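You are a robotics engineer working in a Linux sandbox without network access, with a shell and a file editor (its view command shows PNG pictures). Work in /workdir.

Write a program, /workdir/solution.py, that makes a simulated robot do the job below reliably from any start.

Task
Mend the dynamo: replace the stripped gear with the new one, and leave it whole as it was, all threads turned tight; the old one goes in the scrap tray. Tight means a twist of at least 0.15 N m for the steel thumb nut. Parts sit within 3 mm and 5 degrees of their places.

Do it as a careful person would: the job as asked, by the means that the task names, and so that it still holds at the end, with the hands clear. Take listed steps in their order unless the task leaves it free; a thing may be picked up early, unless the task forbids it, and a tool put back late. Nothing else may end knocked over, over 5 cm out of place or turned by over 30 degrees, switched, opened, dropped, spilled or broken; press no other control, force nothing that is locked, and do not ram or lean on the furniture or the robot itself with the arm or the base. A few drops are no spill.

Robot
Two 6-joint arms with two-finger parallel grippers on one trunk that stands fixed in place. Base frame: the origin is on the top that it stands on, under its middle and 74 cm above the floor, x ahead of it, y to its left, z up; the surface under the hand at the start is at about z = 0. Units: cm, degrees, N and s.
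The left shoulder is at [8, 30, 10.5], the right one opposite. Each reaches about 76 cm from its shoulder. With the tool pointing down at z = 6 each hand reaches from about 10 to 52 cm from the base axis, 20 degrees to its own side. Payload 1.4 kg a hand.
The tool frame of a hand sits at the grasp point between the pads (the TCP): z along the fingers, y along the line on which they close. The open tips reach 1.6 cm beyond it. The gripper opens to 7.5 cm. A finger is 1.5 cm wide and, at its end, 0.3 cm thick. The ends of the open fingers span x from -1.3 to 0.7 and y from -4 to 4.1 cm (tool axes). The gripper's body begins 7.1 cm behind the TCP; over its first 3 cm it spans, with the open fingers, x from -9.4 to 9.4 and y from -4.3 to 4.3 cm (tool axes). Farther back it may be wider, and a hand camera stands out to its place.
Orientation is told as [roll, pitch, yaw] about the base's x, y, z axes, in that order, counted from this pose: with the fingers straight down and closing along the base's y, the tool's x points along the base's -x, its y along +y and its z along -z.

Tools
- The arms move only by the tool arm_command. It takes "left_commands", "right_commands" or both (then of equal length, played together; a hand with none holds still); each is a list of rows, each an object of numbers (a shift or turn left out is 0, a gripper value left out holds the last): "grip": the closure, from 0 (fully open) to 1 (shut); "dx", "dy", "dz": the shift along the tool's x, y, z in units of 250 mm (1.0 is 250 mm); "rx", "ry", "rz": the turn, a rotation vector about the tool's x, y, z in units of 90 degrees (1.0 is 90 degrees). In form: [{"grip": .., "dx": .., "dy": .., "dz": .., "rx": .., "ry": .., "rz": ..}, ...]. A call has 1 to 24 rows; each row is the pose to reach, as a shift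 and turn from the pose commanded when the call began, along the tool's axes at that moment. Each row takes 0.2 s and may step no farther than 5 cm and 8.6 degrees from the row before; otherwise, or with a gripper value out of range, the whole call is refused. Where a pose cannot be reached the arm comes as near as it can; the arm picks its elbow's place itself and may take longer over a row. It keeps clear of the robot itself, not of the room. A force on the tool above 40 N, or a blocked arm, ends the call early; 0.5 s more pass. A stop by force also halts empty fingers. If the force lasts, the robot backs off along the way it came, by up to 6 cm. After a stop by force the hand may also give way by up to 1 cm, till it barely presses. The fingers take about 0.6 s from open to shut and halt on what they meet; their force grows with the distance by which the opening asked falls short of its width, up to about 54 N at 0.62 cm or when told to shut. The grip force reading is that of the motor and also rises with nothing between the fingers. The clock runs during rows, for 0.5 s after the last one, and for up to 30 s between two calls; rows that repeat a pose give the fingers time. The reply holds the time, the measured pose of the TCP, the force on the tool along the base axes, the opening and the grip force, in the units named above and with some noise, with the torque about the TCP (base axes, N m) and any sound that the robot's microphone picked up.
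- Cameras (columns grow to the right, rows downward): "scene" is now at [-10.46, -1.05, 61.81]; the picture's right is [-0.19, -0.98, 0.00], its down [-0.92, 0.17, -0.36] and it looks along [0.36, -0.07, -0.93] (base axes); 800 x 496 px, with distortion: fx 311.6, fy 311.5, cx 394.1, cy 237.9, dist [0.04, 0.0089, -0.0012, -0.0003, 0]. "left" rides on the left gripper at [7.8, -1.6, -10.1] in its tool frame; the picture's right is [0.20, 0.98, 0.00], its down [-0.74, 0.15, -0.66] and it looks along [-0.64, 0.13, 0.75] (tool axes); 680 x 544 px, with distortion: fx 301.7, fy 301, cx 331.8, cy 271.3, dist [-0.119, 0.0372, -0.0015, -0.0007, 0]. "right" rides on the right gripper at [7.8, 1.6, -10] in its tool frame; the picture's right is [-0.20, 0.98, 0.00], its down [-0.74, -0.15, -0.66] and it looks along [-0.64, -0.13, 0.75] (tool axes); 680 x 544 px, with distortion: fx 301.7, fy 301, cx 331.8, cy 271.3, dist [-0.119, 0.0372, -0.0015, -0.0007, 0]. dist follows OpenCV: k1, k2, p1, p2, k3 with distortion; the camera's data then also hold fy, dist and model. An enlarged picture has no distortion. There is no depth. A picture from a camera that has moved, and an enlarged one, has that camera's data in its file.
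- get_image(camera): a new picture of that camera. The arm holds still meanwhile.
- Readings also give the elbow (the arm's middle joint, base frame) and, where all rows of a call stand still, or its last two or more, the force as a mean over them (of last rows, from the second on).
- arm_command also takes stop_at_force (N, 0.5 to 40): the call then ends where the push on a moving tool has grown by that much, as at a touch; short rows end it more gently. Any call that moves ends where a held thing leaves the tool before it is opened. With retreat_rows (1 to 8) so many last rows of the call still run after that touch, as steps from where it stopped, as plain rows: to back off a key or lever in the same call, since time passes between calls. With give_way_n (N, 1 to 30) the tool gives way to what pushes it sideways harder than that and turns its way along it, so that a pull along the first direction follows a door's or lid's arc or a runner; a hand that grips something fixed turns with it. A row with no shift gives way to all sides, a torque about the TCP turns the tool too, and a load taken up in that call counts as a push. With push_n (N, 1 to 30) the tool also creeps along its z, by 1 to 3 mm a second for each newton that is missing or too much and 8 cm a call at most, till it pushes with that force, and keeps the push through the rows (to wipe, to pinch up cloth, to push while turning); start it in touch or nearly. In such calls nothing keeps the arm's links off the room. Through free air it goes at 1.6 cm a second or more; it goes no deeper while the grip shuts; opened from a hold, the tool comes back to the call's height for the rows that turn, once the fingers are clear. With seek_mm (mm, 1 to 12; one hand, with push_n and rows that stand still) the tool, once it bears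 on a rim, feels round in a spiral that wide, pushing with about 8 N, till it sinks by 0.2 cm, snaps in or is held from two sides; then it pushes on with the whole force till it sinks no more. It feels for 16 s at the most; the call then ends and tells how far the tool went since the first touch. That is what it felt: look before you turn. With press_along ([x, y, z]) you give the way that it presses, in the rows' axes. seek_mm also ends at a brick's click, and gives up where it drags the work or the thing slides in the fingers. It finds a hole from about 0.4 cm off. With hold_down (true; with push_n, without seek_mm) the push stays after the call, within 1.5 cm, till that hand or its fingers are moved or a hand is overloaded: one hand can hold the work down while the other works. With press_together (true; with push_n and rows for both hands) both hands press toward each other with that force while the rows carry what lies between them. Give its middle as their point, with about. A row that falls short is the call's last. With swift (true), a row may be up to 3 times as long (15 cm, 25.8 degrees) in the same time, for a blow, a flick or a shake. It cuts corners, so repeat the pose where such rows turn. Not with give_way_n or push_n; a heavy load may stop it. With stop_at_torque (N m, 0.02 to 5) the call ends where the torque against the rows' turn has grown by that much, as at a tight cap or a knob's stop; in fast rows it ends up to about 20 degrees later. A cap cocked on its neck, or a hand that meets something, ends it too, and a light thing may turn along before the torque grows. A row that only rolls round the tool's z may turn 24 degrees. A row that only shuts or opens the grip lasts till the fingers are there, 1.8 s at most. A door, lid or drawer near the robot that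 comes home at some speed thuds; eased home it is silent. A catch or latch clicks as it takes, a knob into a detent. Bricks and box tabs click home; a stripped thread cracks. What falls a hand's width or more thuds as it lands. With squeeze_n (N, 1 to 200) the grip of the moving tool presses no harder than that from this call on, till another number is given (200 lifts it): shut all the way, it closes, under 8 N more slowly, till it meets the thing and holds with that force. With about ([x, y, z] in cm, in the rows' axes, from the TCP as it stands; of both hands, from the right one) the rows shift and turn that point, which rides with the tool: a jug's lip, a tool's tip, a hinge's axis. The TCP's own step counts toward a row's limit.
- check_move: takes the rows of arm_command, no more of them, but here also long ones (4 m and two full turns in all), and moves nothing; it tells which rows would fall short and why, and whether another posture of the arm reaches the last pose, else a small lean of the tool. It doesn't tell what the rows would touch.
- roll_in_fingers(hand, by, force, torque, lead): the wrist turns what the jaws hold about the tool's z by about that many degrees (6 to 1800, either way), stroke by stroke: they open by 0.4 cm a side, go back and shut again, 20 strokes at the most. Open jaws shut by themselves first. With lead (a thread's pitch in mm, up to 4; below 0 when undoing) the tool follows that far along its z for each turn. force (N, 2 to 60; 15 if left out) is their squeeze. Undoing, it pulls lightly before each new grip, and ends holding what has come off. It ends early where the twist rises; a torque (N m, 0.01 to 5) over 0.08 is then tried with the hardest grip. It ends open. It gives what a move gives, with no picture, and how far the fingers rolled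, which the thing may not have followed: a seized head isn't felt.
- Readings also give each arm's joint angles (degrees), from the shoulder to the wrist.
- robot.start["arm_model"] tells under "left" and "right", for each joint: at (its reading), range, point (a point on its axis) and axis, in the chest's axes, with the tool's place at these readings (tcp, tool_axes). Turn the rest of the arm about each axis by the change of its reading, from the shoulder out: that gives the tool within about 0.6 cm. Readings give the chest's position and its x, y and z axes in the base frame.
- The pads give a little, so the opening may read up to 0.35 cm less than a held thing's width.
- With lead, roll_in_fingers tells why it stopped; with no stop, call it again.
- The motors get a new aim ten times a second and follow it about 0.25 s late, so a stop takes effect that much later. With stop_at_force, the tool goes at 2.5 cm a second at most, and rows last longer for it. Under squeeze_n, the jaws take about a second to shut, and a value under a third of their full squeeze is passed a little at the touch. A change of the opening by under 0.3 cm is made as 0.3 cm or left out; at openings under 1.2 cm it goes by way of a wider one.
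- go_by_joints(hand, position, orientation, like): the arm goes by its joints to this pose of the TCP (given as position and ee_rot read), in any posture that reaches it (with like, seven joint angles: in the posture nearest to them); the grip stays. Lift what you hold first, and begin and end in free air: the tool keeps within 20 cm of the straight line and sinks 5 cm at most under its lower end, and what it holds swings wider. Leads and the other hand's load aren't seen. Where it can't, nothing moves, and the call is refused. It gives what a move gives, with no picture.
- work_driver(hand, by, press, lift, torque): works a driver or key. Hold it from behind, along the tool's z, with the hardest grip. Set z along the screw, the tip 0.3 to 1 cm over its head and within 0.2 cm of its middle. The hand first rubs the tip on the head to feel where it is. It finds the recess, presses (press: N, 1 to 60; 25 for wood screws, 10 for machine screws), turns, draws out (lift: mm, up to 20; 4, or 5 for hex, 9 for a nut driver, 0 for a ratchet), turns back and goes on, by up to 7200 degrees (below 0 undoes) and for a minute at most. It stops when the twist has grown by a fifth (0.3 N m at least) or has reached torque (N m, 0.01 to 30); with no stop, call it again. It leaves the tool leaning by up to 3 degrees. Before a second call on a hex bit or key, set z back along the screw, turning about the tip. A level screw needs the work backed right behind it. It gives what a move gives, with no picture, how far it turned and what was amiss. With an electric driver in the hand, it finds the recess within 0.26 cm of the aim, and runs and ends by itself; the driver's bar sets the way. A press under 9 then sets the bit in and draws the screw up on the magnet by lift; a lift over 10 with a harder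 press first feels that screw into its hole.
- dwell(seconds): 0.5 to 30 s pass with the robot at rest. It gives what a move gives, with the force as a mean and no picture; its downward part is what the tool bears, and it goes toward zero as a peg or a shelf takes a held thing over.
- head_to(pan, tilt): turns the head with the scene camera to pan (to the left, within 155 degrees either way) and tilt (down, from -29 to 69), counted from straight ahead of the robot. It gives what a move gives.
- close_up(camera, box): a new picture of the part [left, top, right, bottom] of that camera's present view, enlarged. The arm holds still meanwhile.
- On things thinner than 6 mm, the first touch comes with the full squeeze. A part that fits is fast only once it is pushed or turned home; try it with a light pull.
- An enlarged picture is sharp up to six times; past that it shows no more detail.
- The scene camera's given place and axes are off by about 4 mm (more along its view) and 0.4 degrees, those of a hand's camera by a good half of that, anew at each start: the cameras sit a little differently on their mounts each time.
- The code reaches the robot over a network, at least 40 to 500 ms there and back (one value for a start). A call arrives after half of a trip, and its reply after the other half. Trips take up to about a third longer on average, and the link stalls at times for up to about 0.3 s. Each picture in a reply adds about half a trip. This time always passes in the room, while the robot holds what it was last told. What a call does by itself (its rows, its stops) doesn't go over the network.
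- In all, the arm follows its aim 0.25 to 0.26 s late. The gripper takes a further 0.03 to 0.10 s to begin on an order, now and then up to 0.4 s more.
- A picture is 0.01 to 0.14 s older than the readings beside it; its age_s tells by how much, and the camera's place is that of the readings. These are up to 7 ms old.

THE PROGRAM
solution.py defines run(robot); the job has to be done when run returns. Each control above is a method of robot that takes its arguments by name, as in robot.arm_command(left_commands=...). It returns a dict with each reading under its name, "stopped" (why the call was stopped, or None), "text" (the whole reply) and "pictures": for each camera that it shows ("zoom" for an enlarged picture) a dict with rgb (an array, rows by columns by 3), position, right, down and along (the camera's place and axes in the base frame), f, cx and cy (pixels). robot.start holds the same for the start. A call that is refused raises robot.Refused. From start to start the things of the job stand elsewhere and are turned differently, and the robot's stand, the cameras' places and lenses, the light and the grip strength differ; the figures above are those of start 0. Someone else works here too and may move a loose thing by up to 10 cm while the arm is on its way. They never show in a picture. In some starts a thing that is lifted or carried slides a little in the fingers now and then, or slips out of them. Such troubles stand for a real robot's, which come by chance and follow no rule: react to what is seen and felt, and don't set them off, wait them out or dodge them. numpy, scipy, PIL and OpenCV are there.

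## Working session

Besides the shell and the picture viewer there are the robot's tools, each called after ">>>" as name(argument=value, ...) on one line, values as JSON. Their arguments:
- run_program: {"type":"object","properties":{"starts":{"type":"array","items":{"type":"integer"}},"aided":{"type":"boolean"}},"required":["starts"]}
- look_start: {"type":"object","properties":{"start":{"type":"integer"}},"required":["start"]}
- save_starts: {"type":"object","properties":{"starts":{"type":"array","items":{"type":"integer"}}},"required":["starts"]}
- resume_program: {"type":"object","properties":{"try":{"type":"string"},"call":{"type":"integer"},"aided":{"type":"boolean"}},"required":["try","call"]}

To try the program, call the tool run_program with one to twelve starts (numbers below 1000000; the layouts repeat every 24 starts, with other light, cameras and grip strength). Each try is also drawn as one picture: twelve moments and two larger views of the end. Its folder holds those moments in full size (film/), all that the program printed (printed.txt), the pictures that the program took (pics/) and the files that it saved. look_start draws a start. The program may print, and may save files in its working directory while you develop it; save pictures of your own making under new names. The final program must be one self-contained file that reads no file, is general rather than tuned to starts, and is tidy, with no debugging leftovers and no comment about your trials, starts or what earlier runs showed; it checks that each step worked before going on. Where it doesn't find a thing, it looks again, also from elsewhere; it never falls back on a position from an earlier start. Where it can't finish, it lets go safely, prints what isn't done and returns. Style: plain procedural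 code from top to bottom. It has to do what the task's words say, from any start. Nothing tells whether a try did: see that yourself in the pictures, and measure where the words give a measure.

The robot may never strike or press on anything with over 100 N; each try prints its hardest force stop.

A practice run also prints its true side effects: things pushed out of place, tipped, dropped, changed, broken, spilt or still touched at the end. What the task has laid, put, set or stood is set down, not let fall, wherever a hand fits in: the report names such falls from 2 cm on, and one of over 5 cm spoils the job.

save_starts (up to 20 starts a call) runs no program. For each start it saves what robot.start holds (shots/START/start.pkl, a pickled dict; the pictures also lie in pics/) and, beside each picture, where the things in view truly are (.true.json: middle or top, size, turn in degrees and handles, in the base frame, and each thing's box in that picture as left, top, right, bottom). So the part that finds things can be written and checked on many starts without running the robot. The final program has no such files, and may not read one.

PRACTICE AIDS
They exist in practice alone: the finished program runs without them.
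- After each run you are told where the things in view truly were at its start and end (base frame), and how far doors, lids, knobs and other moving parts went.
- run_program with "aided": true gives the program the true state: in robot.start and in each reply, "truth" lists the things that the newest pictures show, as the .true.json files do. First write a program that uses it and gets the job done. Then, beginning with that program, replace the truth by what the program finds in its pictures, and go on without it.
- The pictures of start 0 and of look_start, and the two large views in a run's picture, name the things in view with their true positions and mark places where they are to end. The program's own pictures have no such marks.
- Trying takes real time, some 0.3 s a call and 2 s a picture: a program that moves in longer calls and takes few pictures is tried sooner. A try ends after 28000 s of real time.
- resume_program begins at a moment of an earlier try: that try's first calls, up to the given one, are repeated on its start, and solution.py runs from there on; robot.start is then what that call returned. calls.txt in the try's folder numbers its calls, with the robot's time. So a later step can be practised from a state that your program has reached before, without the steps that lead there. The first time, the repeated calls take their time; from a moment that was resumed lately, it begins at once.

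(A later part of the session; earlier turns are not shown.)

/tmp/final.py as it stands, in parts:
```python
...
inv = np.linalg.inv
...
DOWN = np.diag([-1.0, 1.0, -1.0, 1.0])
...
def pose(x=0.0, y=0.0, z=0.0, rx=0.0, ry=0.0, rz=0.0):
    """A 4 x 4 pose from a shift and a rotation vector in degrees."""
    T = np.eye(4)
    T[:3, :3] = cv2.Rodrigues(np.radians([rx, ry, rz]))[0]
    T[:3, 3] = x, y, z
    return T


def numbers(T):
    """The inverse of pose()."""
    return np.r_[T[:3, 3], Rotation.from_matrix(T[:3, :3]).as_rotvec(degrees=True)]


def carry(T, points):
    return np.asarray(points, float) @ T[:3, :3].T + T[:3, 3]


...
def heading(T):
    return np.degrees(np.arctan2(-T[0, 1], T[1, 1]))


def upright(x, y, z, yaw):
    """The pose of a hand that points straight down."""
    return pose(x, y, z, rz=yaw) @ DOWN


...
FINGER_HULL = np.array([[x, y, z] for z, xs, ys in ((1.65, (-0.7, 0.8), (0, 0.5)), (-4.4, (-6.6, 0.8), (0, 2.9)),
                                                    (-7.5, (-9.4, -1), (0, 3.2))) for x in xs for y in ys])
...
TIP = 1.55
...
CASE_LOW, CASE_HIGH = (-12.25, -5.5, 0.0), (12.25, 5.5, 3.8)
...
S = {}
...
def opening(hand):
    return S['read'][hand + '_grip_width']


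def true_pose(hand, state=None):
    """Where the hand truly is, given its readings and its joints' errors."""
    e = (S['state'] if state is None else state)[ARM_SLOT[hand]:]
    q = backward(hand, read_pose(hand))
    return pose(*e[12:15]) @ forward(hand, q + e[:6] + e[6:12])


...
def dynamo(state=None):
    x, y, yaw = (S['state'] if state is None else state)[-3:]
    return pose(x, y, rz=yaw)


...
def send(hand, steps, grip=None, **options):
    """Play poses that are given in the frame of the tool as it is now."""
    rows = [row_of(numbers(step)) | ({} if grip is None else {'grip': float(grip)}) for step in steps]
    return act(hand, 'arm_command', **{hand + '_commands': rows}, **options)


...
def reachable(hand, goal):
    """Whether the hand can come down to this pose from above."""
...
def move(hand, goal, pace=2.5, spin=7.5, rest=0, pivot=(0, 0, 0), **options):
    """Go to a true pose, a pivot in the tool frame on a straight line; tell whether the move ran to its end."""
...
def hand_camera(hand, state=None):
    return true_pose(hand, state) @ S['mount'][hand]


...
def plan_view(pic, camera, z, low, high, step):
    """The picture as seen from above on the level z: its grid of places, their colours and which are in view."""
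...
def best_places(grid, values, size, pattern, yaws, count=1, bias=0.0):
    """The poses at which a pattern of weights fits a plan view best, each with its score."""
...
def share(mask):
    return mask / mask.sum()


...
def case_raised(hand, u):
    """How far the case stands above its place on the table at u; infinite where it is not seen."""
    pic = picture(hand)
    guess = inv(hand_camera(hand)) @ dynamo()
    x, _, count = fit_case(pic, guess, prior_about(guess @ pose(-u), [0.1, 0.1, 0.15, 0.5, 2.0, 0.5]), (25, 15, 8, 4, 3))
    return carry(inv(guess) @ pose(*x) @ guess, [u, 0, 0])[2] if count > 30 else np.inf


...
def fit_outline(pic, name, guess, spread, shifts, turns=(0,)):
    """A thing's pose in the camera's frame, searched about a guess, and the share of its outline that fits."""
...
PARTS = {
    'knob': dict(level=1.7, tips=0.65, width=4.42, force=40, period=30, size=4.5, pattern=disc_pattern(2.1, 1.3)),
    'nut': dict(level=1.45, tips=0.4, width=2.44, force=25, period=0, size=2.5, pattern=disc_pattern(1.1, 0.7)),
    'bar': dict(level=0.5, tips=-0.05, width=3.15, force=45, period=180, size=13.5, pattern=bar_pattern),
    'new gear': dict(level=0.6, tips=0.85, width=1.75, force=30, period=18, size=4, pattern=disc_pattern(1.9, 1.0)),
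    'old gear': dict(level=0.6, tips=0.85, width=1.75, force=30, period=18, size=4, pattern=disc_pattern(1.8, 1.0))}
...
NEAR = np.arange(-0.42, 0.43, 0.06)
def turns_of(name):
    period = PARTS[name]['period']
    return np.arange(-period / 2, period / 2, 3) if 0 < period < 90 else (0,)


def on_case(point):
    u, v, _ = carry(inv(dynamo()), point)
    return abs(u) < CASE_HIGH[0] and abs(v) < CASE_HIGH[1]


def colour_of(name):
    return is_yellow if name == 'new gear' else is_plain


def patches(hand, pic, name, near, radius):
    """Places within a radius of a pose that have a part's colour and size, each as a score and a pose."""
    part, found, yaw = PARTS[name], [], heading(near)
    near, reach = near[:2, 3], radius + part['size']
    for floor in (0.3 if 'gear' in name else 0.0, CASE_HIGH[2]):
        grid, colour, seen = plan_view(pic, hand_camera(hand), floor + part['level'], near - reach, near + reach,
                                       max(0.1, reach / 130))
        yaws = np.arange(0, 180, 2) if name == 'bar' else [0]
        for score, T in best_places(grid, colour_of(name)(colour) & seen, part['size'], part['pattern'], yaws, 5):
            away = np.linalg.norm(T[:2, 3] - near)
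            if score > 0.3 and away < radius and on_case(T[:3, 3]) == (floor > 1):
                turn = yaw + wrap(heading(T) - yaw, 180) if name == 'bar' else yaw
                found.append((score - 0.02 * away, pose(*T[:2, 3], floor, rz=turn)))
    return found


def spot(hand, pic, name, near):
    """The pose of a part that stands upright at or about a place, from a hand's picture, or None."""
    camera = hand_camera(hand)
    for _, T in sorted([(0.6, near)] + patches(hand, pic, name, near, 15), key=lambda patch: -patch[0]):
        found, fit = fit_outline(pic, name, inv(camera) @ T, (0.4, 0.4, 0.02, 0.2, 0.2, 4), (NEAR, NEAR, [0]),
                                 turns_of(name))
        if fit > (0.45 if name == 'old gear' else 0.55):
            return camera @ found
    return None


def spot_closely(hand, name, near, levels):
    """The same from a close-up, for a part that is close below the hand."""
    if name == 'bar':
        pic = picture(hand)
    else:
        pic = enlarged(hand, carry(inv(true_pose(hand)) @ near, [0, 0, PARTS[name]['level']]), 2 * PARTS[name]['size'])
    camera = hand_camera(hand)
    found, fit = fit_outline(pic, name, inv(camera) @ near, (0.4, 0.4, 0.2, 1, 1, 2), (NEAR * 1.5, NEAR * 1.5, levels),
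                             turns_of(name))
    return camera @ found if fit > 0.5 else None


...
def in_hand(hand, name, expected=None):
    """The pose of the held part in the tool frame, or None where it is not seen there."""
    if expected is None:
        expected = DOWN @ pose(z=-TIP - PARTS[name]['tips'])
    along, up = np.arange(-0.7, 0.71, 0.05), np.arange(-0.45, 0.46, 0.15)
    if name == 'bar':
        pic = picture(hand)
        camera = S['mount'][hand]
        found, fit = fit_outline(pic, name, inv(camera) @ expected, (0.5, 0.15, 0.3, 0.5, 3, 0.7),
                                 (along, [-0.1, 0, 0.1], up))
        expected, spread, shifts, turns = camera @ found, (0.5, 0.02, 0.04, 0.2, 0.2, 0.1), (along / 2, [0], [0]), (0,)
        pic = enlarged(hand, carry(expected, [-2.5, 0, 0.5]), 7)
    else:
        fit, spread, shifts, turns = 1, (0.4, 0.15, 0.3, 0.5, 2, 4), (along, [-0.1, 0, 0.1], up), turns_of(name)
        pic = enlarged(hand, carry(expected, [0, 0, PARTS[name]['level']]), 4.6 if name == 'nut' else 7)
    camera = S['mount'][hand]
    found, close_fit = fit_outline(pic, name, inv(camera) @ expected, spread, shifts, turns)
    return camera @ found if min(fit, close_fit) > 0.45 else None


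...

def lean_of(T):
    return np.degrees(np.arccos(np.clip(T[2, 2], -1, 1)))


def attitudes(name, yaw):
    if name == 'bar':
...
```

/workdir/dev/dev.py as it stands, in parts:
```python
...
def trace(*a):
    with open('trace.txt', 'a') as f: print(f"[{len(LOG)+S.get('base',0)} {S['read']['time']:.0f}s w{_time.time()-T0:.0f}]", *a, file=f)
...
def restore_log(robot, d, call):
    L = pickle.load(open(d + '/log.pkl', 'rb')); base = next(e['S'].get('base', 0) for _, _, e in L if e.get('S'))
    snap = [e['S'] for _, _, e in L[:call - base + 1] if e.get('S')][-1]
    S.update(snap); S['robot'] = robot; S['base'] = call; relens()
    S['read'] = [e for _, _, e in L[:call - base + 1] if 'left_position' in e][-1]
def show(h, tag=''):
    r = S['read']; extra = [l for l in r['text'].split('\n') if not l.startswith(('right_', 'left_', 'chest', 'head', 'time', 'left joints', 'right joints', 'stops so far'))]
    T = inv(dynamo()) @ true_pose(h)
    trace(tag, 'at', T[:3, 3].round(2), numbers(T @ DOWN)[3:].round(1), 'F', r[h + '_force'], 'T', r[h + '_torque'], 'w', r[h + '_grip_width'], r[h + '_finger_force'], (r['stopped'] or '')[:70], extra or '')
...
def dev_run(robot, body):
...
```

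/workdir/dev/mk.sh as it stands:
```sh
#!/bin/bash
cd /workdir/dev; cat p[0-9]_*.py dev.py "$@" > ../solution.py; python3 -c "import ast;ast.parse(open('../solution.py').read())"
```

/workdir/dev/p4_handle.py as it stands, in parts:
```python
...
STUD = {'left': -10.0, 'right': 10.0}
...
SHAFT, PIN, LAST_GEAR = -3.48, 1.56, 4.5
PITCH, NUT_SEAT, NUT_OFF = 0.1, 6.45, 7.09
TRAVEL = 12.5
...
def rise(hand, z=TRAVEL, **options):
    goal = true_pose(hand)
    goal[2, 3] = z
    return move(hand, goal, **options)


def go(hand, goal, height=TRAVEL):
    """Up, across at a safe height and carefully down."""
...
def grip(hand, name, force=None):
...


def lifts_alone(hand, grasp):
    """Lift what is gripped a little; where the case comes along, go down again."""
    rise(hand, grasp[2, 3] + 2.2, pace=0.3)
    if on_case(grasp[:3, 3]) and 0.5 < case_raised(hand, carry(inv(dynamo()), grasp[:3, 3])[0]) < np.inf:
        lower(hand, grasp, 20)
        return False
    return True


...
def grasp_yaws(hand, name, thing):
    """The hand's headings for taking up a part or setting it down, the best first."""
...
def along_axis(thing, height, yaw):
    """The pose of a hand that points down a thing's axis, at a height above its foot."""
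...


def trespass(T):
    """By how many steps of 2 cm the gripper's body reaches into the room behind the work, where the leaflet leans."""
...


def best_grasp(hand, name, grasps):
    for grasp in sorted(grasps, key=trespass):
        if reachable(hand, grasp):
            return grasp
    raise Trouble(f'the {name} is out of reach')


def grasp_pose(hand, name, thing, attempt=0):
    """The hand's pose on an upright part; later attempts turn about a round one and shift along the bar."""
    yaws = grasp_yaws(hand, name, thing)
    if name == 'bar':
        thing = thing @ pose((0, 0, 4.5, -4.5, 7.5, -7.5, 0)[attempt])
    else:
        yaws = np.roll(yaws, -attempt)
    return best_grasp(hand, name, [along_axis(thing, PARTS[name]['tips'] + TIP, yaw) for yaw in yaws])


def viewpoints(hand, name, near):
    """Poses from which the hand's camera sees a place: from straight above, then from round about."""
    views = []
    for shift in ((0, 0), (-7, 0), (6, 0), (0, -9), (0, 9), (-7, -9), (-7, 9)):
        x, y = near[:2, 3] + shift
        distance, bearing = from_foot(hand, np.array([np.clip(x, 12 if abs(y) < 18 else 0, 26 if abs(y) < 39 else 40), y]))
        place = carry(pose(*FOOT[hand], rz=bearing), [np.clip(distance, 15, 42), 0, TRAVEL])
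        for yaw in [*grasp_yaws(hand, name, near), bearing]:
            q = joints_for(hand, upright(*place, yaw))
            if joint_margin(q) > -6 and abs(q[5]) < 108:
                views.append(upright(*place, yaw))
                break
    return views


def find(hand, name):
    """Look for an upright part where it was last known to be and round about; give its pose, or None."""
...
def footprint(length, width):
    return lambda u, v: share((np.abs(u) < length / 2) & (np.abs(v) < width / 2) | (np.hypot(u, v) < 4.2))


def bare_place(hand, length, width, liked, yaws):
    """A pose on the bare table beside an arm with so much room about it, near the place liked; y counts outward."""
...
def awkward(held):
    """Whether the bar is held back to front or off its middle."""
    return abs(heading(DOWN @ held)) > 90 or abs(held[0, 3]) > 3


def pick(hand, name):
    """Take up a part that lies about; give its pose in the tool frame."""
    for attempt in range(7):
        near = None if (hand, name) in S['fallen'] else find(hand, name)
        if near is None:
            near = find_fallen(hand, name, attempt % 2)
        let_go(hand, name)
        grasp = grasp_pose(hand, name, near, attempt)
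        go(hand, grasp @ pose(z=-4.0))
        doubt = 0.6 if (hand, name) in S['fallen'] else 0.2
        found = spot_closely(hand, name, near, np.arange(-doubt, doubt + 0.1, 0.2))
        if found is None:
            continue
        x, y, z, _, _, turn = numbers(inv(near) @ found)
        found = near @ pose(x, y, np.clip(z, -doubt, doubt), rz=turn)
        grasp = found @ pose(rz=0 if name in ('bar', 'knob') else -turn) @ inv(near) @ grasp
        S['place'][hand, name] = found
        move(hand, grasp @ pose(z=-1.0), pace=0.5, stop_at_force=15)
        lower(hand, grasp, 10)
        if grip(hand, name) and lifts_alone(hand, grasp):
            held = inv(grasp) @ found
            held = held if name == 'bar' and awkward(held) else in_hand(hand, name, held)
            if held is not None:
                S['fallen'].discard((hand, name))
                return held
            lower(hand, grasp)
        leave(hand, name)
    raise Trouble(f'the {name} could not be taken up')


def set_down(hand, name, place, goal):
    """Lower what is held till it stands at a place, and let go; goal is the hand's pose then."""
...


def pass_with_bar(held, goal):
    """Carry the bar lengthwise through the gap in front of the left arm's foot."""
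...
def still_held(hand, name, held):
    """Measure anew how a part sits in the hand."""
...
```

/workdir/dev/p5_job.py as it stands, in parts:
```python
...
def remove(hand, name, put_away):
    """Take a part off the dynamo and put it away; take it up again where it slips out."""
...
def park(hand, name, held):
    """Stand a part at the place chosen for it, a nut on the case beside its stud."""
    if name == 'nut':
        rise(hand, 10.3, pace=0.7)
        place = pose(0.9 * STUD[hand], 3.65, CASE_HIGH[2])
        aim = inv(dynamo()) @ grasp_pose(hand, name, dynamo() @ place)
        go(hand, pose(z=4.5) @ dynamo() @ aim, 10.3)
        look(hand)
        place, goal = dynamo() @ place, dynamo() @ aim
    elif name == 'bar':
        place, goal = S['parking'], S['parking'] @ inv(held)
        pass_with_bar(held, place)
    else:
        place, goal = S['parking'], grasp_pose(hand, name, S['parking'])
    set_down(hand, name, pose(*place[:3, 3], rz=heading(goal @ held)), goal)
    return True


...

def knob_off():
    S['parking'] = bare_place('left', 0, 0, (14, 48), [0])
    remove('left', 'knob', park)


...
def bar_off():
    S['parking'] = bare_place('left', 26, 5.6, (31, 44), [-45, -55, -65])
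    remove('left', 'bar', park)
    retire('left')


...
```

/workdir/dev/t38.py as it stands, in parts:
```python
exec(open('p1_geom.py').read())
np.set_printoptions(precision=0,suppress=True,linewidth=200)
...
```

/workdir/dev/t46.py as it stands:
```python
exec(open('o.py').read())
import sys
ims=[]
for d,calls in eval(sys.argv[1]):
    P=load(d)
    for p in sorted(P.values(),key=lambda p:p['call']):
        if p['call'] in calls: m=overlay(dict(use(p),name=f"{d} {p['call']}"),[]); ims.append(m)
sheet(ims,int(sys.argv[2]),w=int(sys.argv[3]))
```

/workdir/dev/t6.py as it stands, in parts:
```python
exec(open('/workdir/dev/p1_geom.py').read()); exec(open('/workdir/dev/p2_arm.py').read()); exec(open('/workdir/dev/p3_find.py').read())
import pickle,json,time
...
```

```bash
cd /workdir/dev; cat > tmp.py <<'EOF'
DEPTH=0.55
def shut(hand, force):
    send(hand, [pose(z=DEPTH)] * 3, grip=1, squeeze_n=force)
    return opening(hand)
def body(robot):
    restore_log(robot,'/workdir/runs/039_start62',195); hand,name='left','bar'
    PARTS['bar']['tips']=-0.05-DEPTH
    aim=upright(0,0,5.98+PARTS['bar']['tips']+TIP,0)
    grip(hand,name); lifts_alone(hand,dynamo()@aim); rise(hand,11-DEPTH)
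    held=DOWN @ pose(z=-TIP - PARTS[name]['tips'])
    pass_with_bar(held,S['parking']); show(hand,'gates')
    in_hand(hand,name,held)
    go(hand,pose(z=3)@S['parking']@inv(held),11); in_hand(hand,name,held); show(hand,'end')
def run(robot): dev_run(robot,body)
EOF
./mk.sh tmp.py
```

```text
(no output)
```

>>> resume_program(try="039_start62", call=195)

```text
start 62: the program ran to its end; ended at 374 s after 13 calls; force stops 0; side effects: dynamo cover is still touched; picture: runs/044_start62/film.png
truly, at the start (base frame, cm): dynamo case middle [22.9, 10.3, 3.6], turned -90.0 degrees; large gear middle [22.9, 13.8, 5.7], turned -90.0 degrees; small gear middle [23.0, 5.7, 4.9], turned -90.0 degrees; new gear middle [21.0, 31.0, 1.3], turned 90.0 degrees; cover bar middle [22.9, 10.3, 6.2], turned -90.0 degrees; steel thumb nut middle [22.9, 20.3, 7.2], turned -90.0 degrees; steel thumb nut middle [23.0, 0.3, 7.2], turned -90.0 degrees; hand knob middle [22.9, 13.8, 7.8], turned -90.0 degrees; stripped gear middle [23.1, 8.8, 4.9], turned -81.0 degrees; scrap tray inside top [20.2, -11.8, 0.4], turned -166.0 degrees; spares tray middle [21.0, 31.0, 0.6], turned -90.0 degrees; dynamo leaflet middle [40.6, 6.9, 13.3], turned -89.0 degrees; scrap tray middle [20.2, -11.8, 1.2], turned -166.0 degrees; tape measure middle [65.0, -43.0, 3.3], turned -70.0 degrees; orange t-shirt middle [28.9, 64.7, 3.1], its own corners (two of the hem, then the upper outer ends) [[32.1, 65.8, 0.9], [29.5, 66.5, 0.1], [23.1, 73.3, 0.1], [31.6, 54.7, 0.2]], the middle of its top edge [24.5, 63.0, 0.2], 21% lying open; offcut bin middle [62.0, -58.0, 6.3], turned -90.0 degrees
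truly, at the end (base frame, cm): dynamo case middle [23.0, 10.5, 3.6], turned -90.0 degrees; large gear middle [23.0, 14.0, 5.7], turned -90.0 degrees; small gear middle [23.0, 6.0, 4.9], turned -90.0 degrees; new gear middle [21.0, 31.0, 1.3], turned 90.0 degrees; cover bar middle [30.7, 43.6, 2.9], turned -44.0 degrees; steel thumb nut middle [26.0, 19.5, 4.5], turned -111.0 degrees; steel thumb nut middle [26.1, 1.6, 4.5], turned -86.0 degrees; stripped gear middle [23.1, 9.0, 4.9], turned -81.0 degrees; scrap tray inside top [20.2, -11.8, 0.4], turned -166.0 degrees; spares tray middle [21.0, 31.0, 0.6], turned -90.0 degrees; orange t-shirt middle [28.9, 64.7, 3.1], its own corners (two of the hem, then the upper outer ends) [[32.1, 65.8, 0.9], [29.5, 66.5, 0.1], [23.1, 73.3, 0.1], [31.6, 54.7, 0.2]], the middle of its top edge [24.5, 63.0, 0.2], 21% lying open; scrap tray middle [20.2, -11.8, 1.2], turned -166.0 degrees; dynamo leaflet middle [40.6, 6.9, 13.3], turned -89.0 degrees; magnifying glass middle [63.0, 66.0, 0.9], turned -65.0 degrees
```

```bash
cd /workdir/dev; cat ../runs/044_start62/trace.txt | grep -v '^  File\|^    ' | cut -c1-200; tail -n 16 ../runs/044_start62/calls.txt | tr '\n' ';'; echo; tail -n 7 ../runs/041_start62/calls.txt| tr '\n' ';'
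```

```text
[196 363s w2]   grip bar 3.14 50.3
[198 365s w7] raised 76 [-0.   -0.05  0.02]
[202 371s w12] gates at [-28.64   0.7   10.68] [ 0.2 -0.1 25.1] F [-2.5, -1.4, -1.7] T [0.01, 0.0, 0.05] w 3.14 49.9  
[204 371s w14] in hand bar 0.98 0.84 [ 0.13  0.08 -0.54 -0.02 -0.32 -0.16]
[208 374s w19] in hand bar 0.96 0.92 [ 0.14  0.08 -0.55  0.03 -0.33 -0.21]
[208 374s w19] end at [-33.64   7.65   4.17] [-0.3  0.  45.6] F [-0.2, 0.7, 0.1] T [-0.01, 0.02, -0.02] w 3.14 50.1  
193 359.6 s get_image;194 362.0 s arm_command;195 362.1 s get_image;196 363.4 s arm_command;197 365.2 s arm_command;198 365.3 s get_image;199 366.2 s arm_command;200 367.1 s arm_command;201 368.7 s arm_command;202 370.7 s arm_command;203 370.8 s get_image;204 371.0 s close_up;205 372.6 s arm_command;206 373.8 s arm_command;207 373.9 s get_image;208 374.1 s close_up;
195 362.1 s get_image;196 363.6 s arm_command;197 365.8 s arm_command;198 365.9 s get_image;199 366.9 s arm_command;200 367.7 s arm_command;201 369.9 s arm_command;
```

```bash
cd /workdir/dev; cat > tmp.py <<'EOF'
DEPTH=0.9
def body(robot):
    restore_log(robot,'/workdir/runs/039_start62',195); hand,name='left','bar'
    PARTS['bar']['tips']=-0.05-DEPTH
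    aim=upright(0,0,5.98+PARTS['bar']['tips']+TIP,0)
    move(hand,dynamo()@aim,rest=1)
    grip(hand,name); lifts_alone(hand,dynamo()@aim); rise(hand,11)
    held=DOWN @ pose(z=-TIP - PARTS[name]['tips'])
    for i in range(14):
        for g in [pose(22.5, 22, 9.5, rz=-90), pose(24, 39, 9.5, rz=-65),pose(22.5, 22, 9.5, rz=-90),pose(22.5, 10, 9.5, rz=-90)]:
            move(hand,g@inv(held))
        held=still_held(hand,name,held)
def run(robot): dev_run(robot,body)
EOF
./mk.sh tmp.py
```

```text
(no output)
```

>>> resume_program(try="039_start62", call=195)

```text
start 62: the program ran to its end; ended at 476 s after 89 calls; force stops 0; side effects: dynamo cover is still touched; picture: runs/045_start62/film.png
truly, at the start (base frame, cm): dynamo case middle [22.9, 10.3, 3.6], turned -90.0 degrees; large gear middle [22.9, 13.8, 5.7], turned -90.0 degrees; small gear middle [23.0, 5.7, 4.9], turned -90.0 degrees; new gear middle [21.0, 31.0, 1.3], turned 90.0 degrees; cover bar middle [22.9, 10.3, 6.2], turned -90.0 degrees; steel thumb nut middle [22.9, 20.3, 7.2], turned -90.0 degrees; steel thumb nut middle [23.0, 0.3, 7.2], turned -90.0 degrees; hand knob middle [22.9, 13.8, 7.8], turned -90.0 degrees; stripped gear middle [23.1, 8.8, 4.9], turned -81.0 degrees; scrap tray inside top [20.2, -11.8, 0.4], turned -166.0 degrees; spares tray middle [21.0, 31.0, 0.6], turned -90.0 degrees; dynamo leaflet middle [40.6, 6.9, 13.3], turned -89.0 degrees; scrap tray middle [20.2, -11.8, 1.2], turned -166.0 degrees; tape measure middle [65.0, -43.0, 3.3], turned -70.0 degrees; orange t-shirt middle [28.9, 64.7, 3.1], its own corners (two of the hem, then the upper outer ends) [[32.1, 65.8, 0.9], [29.5, 66.5, 0.1], [23.1, 73.3, 0.1], [31.6, 54.7, 0.2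]], the middle of its top edge [24.5, 63.0, 0.2], 21% lying open; offcut bin middle [62.0, -58.0, 6.3], turned -90.0 degrees
truly, at the end (base frame, cm): dynamo case middle [23.0, 10.5, 3.6], turned -90.0 degrees; large gear middle [23.0, 14.0, 5.7], turned -90.0 degrees; small gear middle [23.0, 6.0, 4.9], turned -90.0 degrees; new gear middle [21.0, 31.0, 1.3], turned 90.0 degrees; cover bar middle [22.7, 10.0, 9.8], turned -90.0 degrees; steel thumb nut middle [26.0, 19.5, 4.5], turned -111.0 degrees; steel thumb nut middle [26.1, 1.6, 4.5], turned -86.0 degrees; hand knob middle [17.0, 44.4, 1.1], turned 1.0 degrees; stripped gear middle [23.1, 9.0, 4.9], turned -81.0 degrees; scrap tray inside top [20.2, -11.8, 0.4], turned -166.0 degrees; dynamo leaflet middle [40.6, 6.9, 13.3], turned -89.0 degrees; scrap tray middle [20.2, -11.8, 1.2], turned -166.0 degrees; spares tray middle [21.0, 31.0, 0.6], turned -90.0 degrees
```

```bash
cd /workdir/dev; cat ../runs/045_start62/trace.txt | grep -v '^  File\|^    ' | cut -c1-200
```

```text
[197 365s w3]   grip bar 3.14 49.8
[199 367s w7] raised 76 [-0.   -0.03  0.03]
[206 375s w18] in hand bar 0.91 0.88 [ 0.01  0.08 -0.66 -0.24 -1.07 -0.33]
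[212 383s w27] in hand bar 0.89 0.88 [ 0.01  0.08 -1.16 -0.3  -1.31 -0.26]
[218 390s w36] in hand bar 0.9 0.88 [ 0.01  0.08 -1.16 -0.43 -1.25 -0.26]
[224 398s w46] in hand bar 0.92 0.88 [ 0.    0.08 -1.16 -0.44 -1.11 -0.25]
[230 406s w58] in hand bar 0.92 0.88 [ 0.01  0.08 -1.16 -0.52 -1.1  -0.24]
[236 414s w69] in hand bar 0.91 0.88 [ 0.01  0.08 -1.16 -0.59 -0.93 -0.27]
[242 422s w82] in hand bar 0.91 0.88 [ 0.01  0.08 -1.16 -0.59 -0.93 -0.25]
[248 429s w95] in hand bar 0.9 0.88 [ 0.    0.08 -1.16 -0.6  -0.84 -0.27]
[254 437s w103] in hand bar 0.92 0.88 [ 0.01  0.08 -1.16 -0.59 -0.87 -0.26]
[260 445s w112] in hand bar 0.91 0.88 [ 0.01  0.08 -1.16 -0.63 -0.85 -0.26]
[266 452s w121] in hand bar 0.92 0.88 [ 0.01  0.08 -1.16 -0.66 -0.85 -0.26]
[272 460s w130] in hand bar 0.91 0.88 [ 0.    0.08 -1.15 -0.65 -0.8  -0.27]
[278 468s w138] in hand bar 0.91 0.88 [ 0.01  0.08 -1.15 -0.66 -0.79 -0.27]
[284 476s w147] in hand bar 0.91 0.88 [ 0.01  0.08 -1.16 -0.63 -0.69 -0.26]
```

```bash
cd /workdir/runs; for d in 025* 026* 027* 039*; do echo -n "$d: "; grep 'spot \(new gear\|knob\|bar\)\|\] tray' $d/trace.txt | sed 's/\[[0-9]* [0-9]*s w[0-9]*\] //' | python3 -c "
import sys,re
o=[]
for l in sys.stdin:
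    v=[round(float(x)) for x in re.findall(r'\[([^\]]*)\]',l)[-1].split()[:2]]; n=l.split()[1 if l.startswith('spot') else 0][:4]
    if not o or o[-1][0]!=n or max(abs(a-b) for a,b in zip(o[-1][1],v))>1: o.append((n,v))
print(' '.join(f'{n}{v[0]},{v[1]}' for n,v in o))"; done
```

```text
025_start0: tray22,-22 new21,31
025_start10: tray22,-20 new19,31 tray21,-21 new19,31 bar28,45 knob20,49
025_start11: tray21,-17 new21,31
025_start12: tray21,-20 new22,31 tray20,-21 new22,31 bar28,44 knob16,45
025_start13: tray22,-16 new21,32 tray21,-17 new21,32 bar28,44 knob16,45
025_start15: tray22,-13 new21,36
025_start2: tray21,-19 new20,31 tray21,-20 new20,32 bar28,44 knob15,46 knob6,49
025_start3: tray23,-16 new19,32 tray21,-15 new19,32 bar28,43 knob20,49
025_start5: tray17,-11 new24,31
025_start6: tray21,-12 new21,31 tray21,-13 new21,32 bar28,44 knob15,45
025_start7: tray21,-21 new21,32 tray21,-20 new21,32 bar28,44 knob16,45
025_start8: tray21,-18 new21,31 tray20,-19 new21,31 bar28,44 knob15,45
026_start0: tray22,-22 new21,31 tray20,-21 new20,31 bar28,44 knob17,45
026_start11: tray21,-17 new21,31 tray21,-18 new21,31 bar28,44 knob16,46
026_start15: tray22,-13 new21,36 tray20,-14 new21,36 bar31,45 knob17,45
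026_start16: tray23,-15 new20,32 tray22,-15 new20,32 bar28,44 knob17,46
026_start17: tray23,-19 new22,31 tray22,-19 new21,31 bar27,44 knob17,45
026_start18: tray21,-18 new22,31 tray21,-19 new21,31 bar27,44 knob17,46
026_start19: tray22,-21 new21,31 tray22,-21 new20,32 bar28,44 knob17,46
026_start2: tray21,-19 new20,31 tray22,-20 new20,32 bar28,44 knob16,46 knob10,51
026_start5: tray17,-11 new24,31
027_start15: tray22,-13 new21,36 bar20,33 bar22,30 bar20,33 bar19,35 bar23,28 bar20,33 bar22,31 bar18,36 bar23,29 bar21,32 bar22,30 bar19,35 bar23,28 bar21,33 bar21,31 bar20,33 bar23,28 bar25,24 bar20,33 bar22,31 bar23,29 bar24,27 bar25,25 bar20,32 bar22,30 bar18,36 bar20,33 bar23,28
027_start24: tray22,-21 new21,31 tray21,-22 new21,31 bar28,44 bar23,40 knob18,46
027_start25: tray23,-17 new21,31 tray22,-18 new21,32 bar28,44 knob17,46 knob22,40
027_start26: tray22,-19 new21,31 tray21,-20 new21,31 bar28,44 knob17,46
027_start27: tray23,-15 new23,32
027_start28: tray23,-18 new21,31 tray22,-18 new21,32 bar33,46
027_start30: tray21,-12 new21,32 tray20,-12 new21,32 bar28,44 knob18,45
027_start31: tray22,-21 new21,31 tray21,-21 new21,31 bar28,44 knob18,45
027_start32: tray22,-18 new21,31 tray20,-18 new21,32 bar29,44 knob17,45
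027_start33: tray22,-22 new21,32 tray21,-22 new21,32 bar28,44 knob17,46
027_start34: tray23,-21 new21,32 tray22,-21 new21,32 new23,34 bar28,44 knob17,45
027_start5: tray17,-11 new21,32 tray16,-12 new21,32 bar28,43 knob18,44
039_start51: tray23,-15 new21,31 tray22,-16 new21,32 bar30,44 knob18,45
039_start52: tray22,-17 new21,31 tray22,-18 new21,31 bar31,44 knob17,45
039_start53: tray17,-12 new21,31 tray16,-12 new21,32 bar31,44 knob18,45
039_start54: tray21,-13 new21,31 tray20,-12 new21,32 bar31,44 knob17,46
039_start55: tray22,-21 new21,31 tray21,-21 new21,31 bar31,44 knob18,46
039_start56: tray22,-18 new21,31 tray21,-18 new21,32 bar32,43 knob21,51
039_start57: tray22,-22 new21,32 tray21,-22 new21,32 bar31,44 knob17,45
039_start58: tray24,-22 new21,31 tray22,-21 new21,31 bar31,44 knob17,46
039_start59: tray21,-18 new21,31 tray20,-18 new21,32 bar31,44 knob17,45 knob9,48
039_start60: tray21,-20 new21,32 tray20,-21 new21,32 bar31,44
039_start61: tray23,-16 new21,32 tray22,-17 new21,32 bar31,44 knob17,46
039_start62: tray21,-12 new21,32
```

```bash
cd /workdir/dev; mkdir -p old/v040 && cp p*.py dev.py old/v040/; grep -n 'bare ' ../runs/039*/trace.txt | sed 's/.*start//' | cut -c1-110 | head -40; python3 t46.py "[('039_start51',(188,190,191,192,193,279,280,281,282,283,284))]" 3 500
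```

```text
51/trace.txt:7:[13 20s w33] bare 0 0.987 [17.5 45.2  0.   0.   0.   0. ]
51/trace.txt:89:[194 378s w481] bare 26 0.949 [ 29.5  46.8   0.    0.    0.  -45. ]
51/trace.txt:90:[196 382s w485] bare 26 1.0 [ 31.  44.   0.   0.   0. -45.]
52/trace.txt:7:[13 16s w29] bare 0 0.987 [17.5 45.2  0.   0.   0.   0. ]
52/trace.txt:93:[204 360s w542] bare 26 0.949 [ 29.2  47.    0.    0.    0.  -45. ]
52/trace.txt:94:[206 364s w545] bare 26 1.0 [ 31.  44.   0.   0.   0. -45.]
53/trace.txt:7:[14 18s w37] bare 0 0.987 [17.5 45.2  0.   0.   0.   0. ]
53/trace.txt:88:[189 342s w477] bare 26 0.944 [ 29.5  46.8   0.    0.    0.  -45. ]
53/trace.txt:89:[191 346s w481] bare 26 1.0 [ 31.  44.   0.   0.   0. -45.]
54/trace.txt:7:[13 19s w37] bare 0 0.988 [17.2 45.5  0.   0.   0.   0. ]
54/trace.txt:90:[189 372s w497] bare 26 0.948 [ 29.2  46.8   0.    0.    0.  -45. ]
54/trace.txt:91:[191 376s w501] bare 26 1.0 [ 31.  44.   0.   0.   0. -45.]
55/trace.txt:7:[13 19s w31] bare 0 0.986 [18.  45.5  0.   0.   0.   0. ]
55/trace.txt:91:[193 363s w471] bare 26 0.956 [ 29.5  47.    0.    0.    0.  -45. ]
55/trace.txt:92:[195 367s w474] bare 26 1.0 [ 31.  44.   0.   0.   0. -45.]
56/trace.txt:7:[13 21s w38] bare 0 0.978 [20.8 51.2  0.   0.   0.   0. ]
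56/trace.txt:8:[15 26s w46] bare 0 0.978 [20.8 51.2  0.   0.   0.   0. ]
56/trace.txt:92:[204 397s w561] bare 26 0.885 [ 31.  47.   0.   0.   0. -45.]
56/trace.txt:93:[206 402s w565] bare 26 0.995 [ 32.   42.8   0.    0.    0.  -45. ]
57/trace.txt:7:[13 19s w34] bare 0 0.987 [17.  45.5  0.   0.   0.   0. ]
57/trace.txt:88:[189 358s w527] bare 26 0.959 [ 29.5  47.    0.    0.    0.  -45. ]
57/trace.txt:89:[191 363s w530] bare 26 1.0 [ 31.  44.   0.   0.   0. -45.]
58/trace.txt:7:[17 21s w40] bare 0 0.987 [17.5 45.5  0.   0.   0.   0. ]
58/trace.txt:88:[197 357s w490] bare 26 0.951 [ 29.5  47.    0.    0.    0.  -45. ]
58/trace.txt:89:[199 361s w493] bare 26 1.0 [ 31.  44.   0.   0.   0. -45.]
59/trace.txt:7:[13 20s w36] bare 0 0.987 [17.5 45.2  0.   0.   0.   0. ]
59/trace.txt:87:[187 366s w527] bare 26 0.949 [ 29.5  46.8   0.    0.    0.  -45. ]
59/trace.txt:88:[189 371s w530] bare 26 1.0 [ 31.  44.   0.   0.   0. -45.]
60/trace.txt:7:[13 17s w30] bare 0 0.988 [17.  45.5  0.   0.   0.   0. ]
60/trace.txt:88:[187 338s w454] bare 26 0.959 [ 29.8  47.    0.    0.    0.  -45. ]
60/trace.txt:89:[189 343s w457] bare 26 1.0 [ 31.  44.   0.   0.   0. -45.]
61/trace.txt:7:[13 18s w34] bare 0 0.988 [17.  45.5  0.   0.   0.   0. ]
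61/trace.txt:87:[184 347s w485] bare 26 0.953 [ 29.5  47.    0.    0.    0.  -45. ]
61/trace.txt:88:[186 352s w489] bare 26 1.0 [ 31.  44.   0.   0.   0. -45.]
62/trace.txt:7:[13 18s w32] bare 0 0.988 [17.  45.5  0.   0.   0.   0. ]
62/trace.txt:87:[188 350s w478] bare 26 0.956 [ 29.5  47.    0.    0.    0.  -45. ]
62/trace.txt:88:[190 355s w481] bare 26 1.0 [ 31.  44.   0.   0.   0. -45.]
```

View /tmp/a.png

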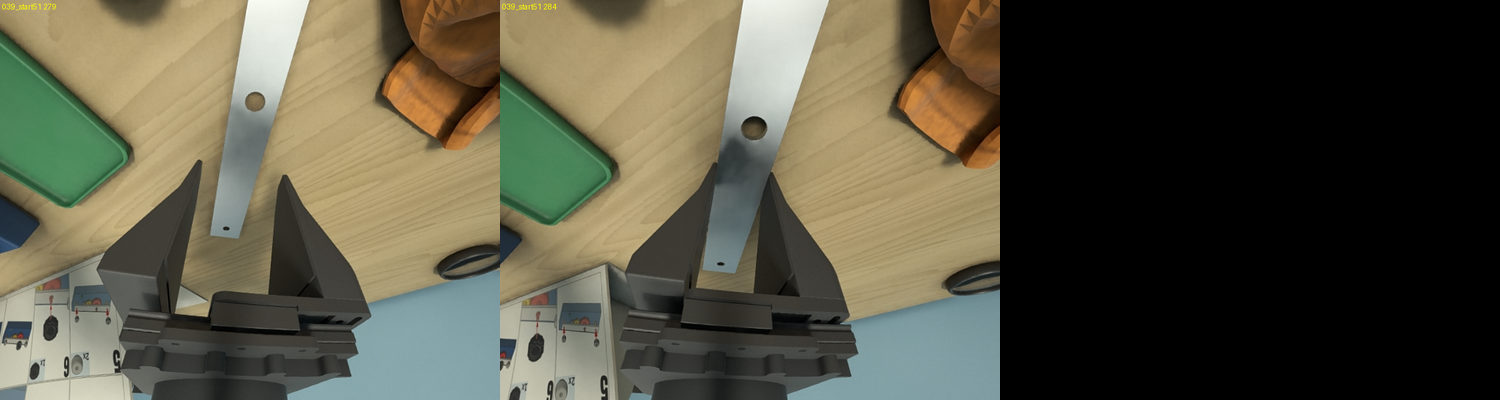

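```bash
cd /workdir/dev; python3 - <<'EOF'
import re
def sub(f,a,b):
    s=open(f).read(); assert s.count(a)==1,(f,a,s.count(a)); open(f,'w').write(s.replace(a,b))
sub('p3_find.py',"'bar': dict(level=0.5, tips=-0.05,","'bar': dict(level=0.5, tips=-0.9,")
s=open('p3_find.py').read()
a=s.index("def patches("); b=s.index("def spot_closely(")
s=s[:a]+'''def patches(hand, pic, name, near, radius):
    """Places within a radius of a pose that have a part's colour and size, each as a score and a pose."""
    part, found = PARTS[name], []
    reach, yaws = np.full(2, radius + part['size']), np.arange(-90, 90, 2) if name == 'bar' else [0]
    floors = [pose(*near[:2, 3], z, rz=heading(near)) for z in (0.3 if 'gear' in name else 0.0, CASE_HIGH[2])]
    for floor in floors + [near] * int(lean_of(near) > 3):
        grid, colour, seen = plan_view(pic, inv(floor) @ hand_camera(hand), part['level'], -reach, reach,
                                       max(0.1, reach[0] / 130))
        for score, T in best_places(grid, colour_of(name)(colour) & seen, part['size'], part['pattern'], yaws, 5):
            away, T = np.linalg.norm(T[:2, 3]), floor @ T
            if score > 0.3 and away < radius and on_case(T[:3, 3]) == (T[2, 3] > 3):
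                found.append((score - 0.02 * away, T))
    return found


def spot(hand, pic, name, near):
    """The pose of a part that stands upright at or about a place, from a hand's picture, or None."""
    camera = hand_camera(hand)
    places = sorted([(0.6, near)] + patches(hand, pic, name, near, 15), key=lambda patch: -patch[0])
    fits = (fit_outline(pic, name, inv(camera) @ T, (0.4, 0.4, 0.02, 0.2, 0.2, 4), (NEAR, NEAR, [0]), turns_of(name))
            for _, T in places)
    for found, fit in sorted(fits, key=lambda fit: -fit[1]) if name == 'bar' else fits:
        trace('spot', name, len(places), round(fit, 2), numbers(near).round(2), numbers(camera @ found).round(2))
        if fit > (0.45 if name == 'old gear' else 0.55):
            return camera @ found
    return None


'''+s[b:]
s=s.replace("np.arange(-0.45, 0.46, 0.15)","np.arange(-0.9, 0.46, 0.15)")
open('p3_find.py','w').write(s)
sub('p3_more.py','''def lean_of(T):
    return np.degrees(np.arccos(np.clip(T[2, 2], -1, 1)))


''','')
sub('p1_geom.py','''def upright(x''','''def lean_of(T):
    return np.degrees(np.arccos(np.clip(T[2, 2], -1, 1)))


def upright(x''')
f='p4_handle.py'
sub(f,'''PITCH, NUT_SEAT''','''# What stands on the case: the place along it, the radius and the top.
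POSTS = [(SHAFT, 3.3, 4.6), (SHAFT, 1.0, 7.5), (PIN, 2.2, 4.6), (PIN, 0.9, 5.8), (LAST_GEAR, 1.3, 4.6),
         (LAST_GEAR, 0.9, 5.8), (STUD['left'], 0.7, 7.1), (STUD['right'], 0.7, 7.1)]
# The bar is laid down with one end on the knob, so that the fingers reach well round it: the poses of both.
PROP, PROPPED = pose(-8.5), pose(11.5, ry=6.7) @ pose(-11.5)
PITCH, NUT_SEAT''')
sub(f,'''    rise(hand, grasp[2, 3] + 2.2, pace=0.3)
    if on_case(grasp[:3, 3]) and 0.5 < case_raised(hand, carry(inv(dynamo()), grasp[:3, 3])[0]) < np.inf:
''','''    u, v, z = carry(inv(dynamo()), grasp[:3, 3])
    if S['held'][hand] == 'nut' and 1.6 < abs(v) < 3.1 and 5 < z < 6.5:
        move(hand, pose(*dynamo()[:2, 1] * (3.4 * np.sign(v) - v), 0.25) @ grasp, pace=0.3)
    rise(hand, z + 2.2, pace=0.3)
    if on_case(grasp[:3, 3]) and 0.5 < case_raised(hand, u) < np.inf:
''')
sub(f,'''"""Lift what is gripped a little; where the case comes along, go down again."""
    u, v, z''','''"""Lift what is gripped a little, a nut from under the bar's edge; where the case comes along, go down again."""
    u, v, z''')
s=open(f).read()
a=s.index("def grasp_pose("); b=s.index("def viewpoints(")
s=s[:a]+'''def room_below(grasp):
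    """How far the half open fingers can go down from a pose before they meet the table, the dynamo or a part."""
    finger = np.linspace(FINGER_HULL[:4], FINGER_HULL[4:8], 9).reshape(-1, 3)
    finger = np.vstack([finger + [0, y, 0] for y in (1.9, 2.45)])
    points = carry(grasp, np.vstack([finger, finger * [1, -1, 1]]))
    floor = CASE_HIGH[2] * (np.abs(carry(inv(dynamo()), points)[:, :2]) - CASE_HIGH[:2] < 0.3).all(1)
    posts = [(dynamo() @ pose(u), radius, top) for u, radius, top in POSTS]
    posts += [(T, PARTS[name]['size'] / 2, T[2, 3] + 2) for (_, name), T in S['place'].items() if name != 'bar']
    for T, radius, top in posts:
        floor = np.maximum(floor, top * (np.linalg.norm(points[:, :2] - T[:2, 3], axis=1) < radius + 0.3))
    return np.min(points[:, 2] - floor)


def bar_grasps(bar, tried):
    """The hand's poses on the bar, as deep as there is room; first those that are free, untried and near its middle."""
    options = []
    for shift in np.arange(-6, 7) * 1.4:
        for turn in (0, 180):
            grasp = along_axis(bar @ pose(shift), TIP, heading(bar) + turn)
            depth = min(room_below(grasp) + 0.15, -PARTS['bar']['tips'])
            repeats = sum(np.linalg.norm((grasp - T)[:2, 3]) < 2 for T in tried)
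            cost = 0.12 * abs(shift) + turn / 150 - 0.4 * depth + 5 * (depth < -0.5) + 2 * repeats
            options.append((cost, grasp @ pose(z=max(depth, -0.2))))
    return [grasp for _, grasp in sorted(options, key=lambda option: option[0])]


def grasp_pose(hand, name, thing, tried=()):
    """The hand's pose on an upright part, other than those that have been tried."""
    if name == 'bar':
        return next((grasp for grasp in bar_grasps(thing, tried) if trespass(grasp) < 1 and reachable(hand, grasp)),
                    None)
    yaws = np.roll(grasp_yaws(hand, name, thing), -len(tried))
    return best_grasp(hand, name, [along_axis(thing, PARTS[name]['tips'] + TIP, yaw) for yaw in yaws])


'''+s[b:]
s=s.replace('''        return next((grasp for grasp in bar_grasps(thing, tried) if trespass(grasp) < 1 and reachable(hand, grasp)),
                    None)
''','''        return best_grasp(hand, name, bar_grasps(thing, tried))
''')
s=s.replace("+ 5 * (depth < -0.5) + 2 * repeats\n","+ 5 * (depth < -0.5) + 2 * repeats + trespass(grasp)\n")
s=s.replace('''def best_grasp(hand, name, grasps):
    for grasp in sorted(grasps, key=trespass):
''','''def best_grasp(hand, name, grasps):
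    for grasp in grasps if name == 'bar' else sorted(grasps, key=trespass):
''')
open(f,'w').write(s)
sub(f,'''    return lambda u, v: share((np.abs(u) < length / 2) & (np.abs(v) < width / 2) | (np.hypot(u, v) < 4.2))
''','''    """The pattern of an oblong, with room for the fingers about its middle and about the prop."""
    return lambda u, v: share((np.abs(u) < length / 2) & (np.abs(v) < width / 2)
                              | (np.minimum(np.hypot(u, v), np.hypot(u + length / 3, v)) < 4.2))
''')
sub(f,"abs(held[0, 3]) > 3\n","abs(held[0, 3]) > 3.4\n")
sub(f,'''    for attempt in range(7):
        near = None if (hand, name) in S['fallen'] else find(hand, name)
''','''    tried = []
    for attempt in range(7):
        near = None if (hand, name) in S['fallen'] else find(hand, name)
''')
sub(f,'''        grasp = grasp_pose(hand, name, near, attempt)
''','''        grasp = grasp_pose(hand, name, near, tried)
        tried.append(grasp)
        trace('  grasp', name, numbers(inv(near) @ grasp @ DOWN).round(2))
''')
sub(f,'''        if grip(hand, name) and lifts_alone(hand, grasp):
            held = inv(grasp) @ found
''','''        grasp = grasp @ pose(z=(inv(grasp) @ true_pose(hand))[2, 3])
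        held, tips = inv(grasp) @ found, (inv(found) @ grasp)[2, 3] - TIP
        trace('  tips', round(tips, 2))
        if tips < max(PARTS[name]['tips'], 0) + 0.7 and grip(hand, name) and lifts_alone(hand, grasp):
''')
f='p5_job.py'
sub(f,'''        place, goal = S['parking'], S['parking'] @ inv(held)
        pass_with_bar(held, place)
    else:
        place, goal = S['parking'], grasp_pose(hand, name, S['parking'])
    set_down(hand, name, pose(*place[:3, 3], rz=heading(goal @ held)), goal)
''','''        place = S['parking'] @ PROPPED
        goal = place @ inv(held)
        pass_with_bar(held, place)
    else:
        place = pose(*(S['parking'] @ PROP)[:3, 3])
        goal = grasp_pose(hand, name, place)
    set_down(hand, name, place @ pose(rz=heading(goal @ held) - heading(place)), goal)
''')
sub(f,'''def knob_off():
    S['parking'] = bare_place('left', 0, 0, (14, 48), [0])
''','''def room_for_bar():
    return bare_place('left', 26, 5.6, (31, 44), [-45, -55, -65])


def knob_off():
    S['parking'] = room_for_bar()
''')
sub(f,'''    S['parking'] = bare_place('left', 26, 5.6, (31, 44), [-45, -55, -65])
    remove('left', 'bar', park)
''','''    knob = find('left', 'knob')
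    shift = np.inf if knob is None else (knob - S['parking'] @ PROP)[:2, 3]
    S['parking'] = pose(*shift) @ S['parking'] if np.linalg.norm(shift) < 2 else room_for_bar()
    remove('left', 'bar', park)
''')
EOF
python3 final.py /tmp/f.py; ./mk.sh full.py
```

```text
unused top ['run']
1829 lines; longest 124 ; over 130: []
```

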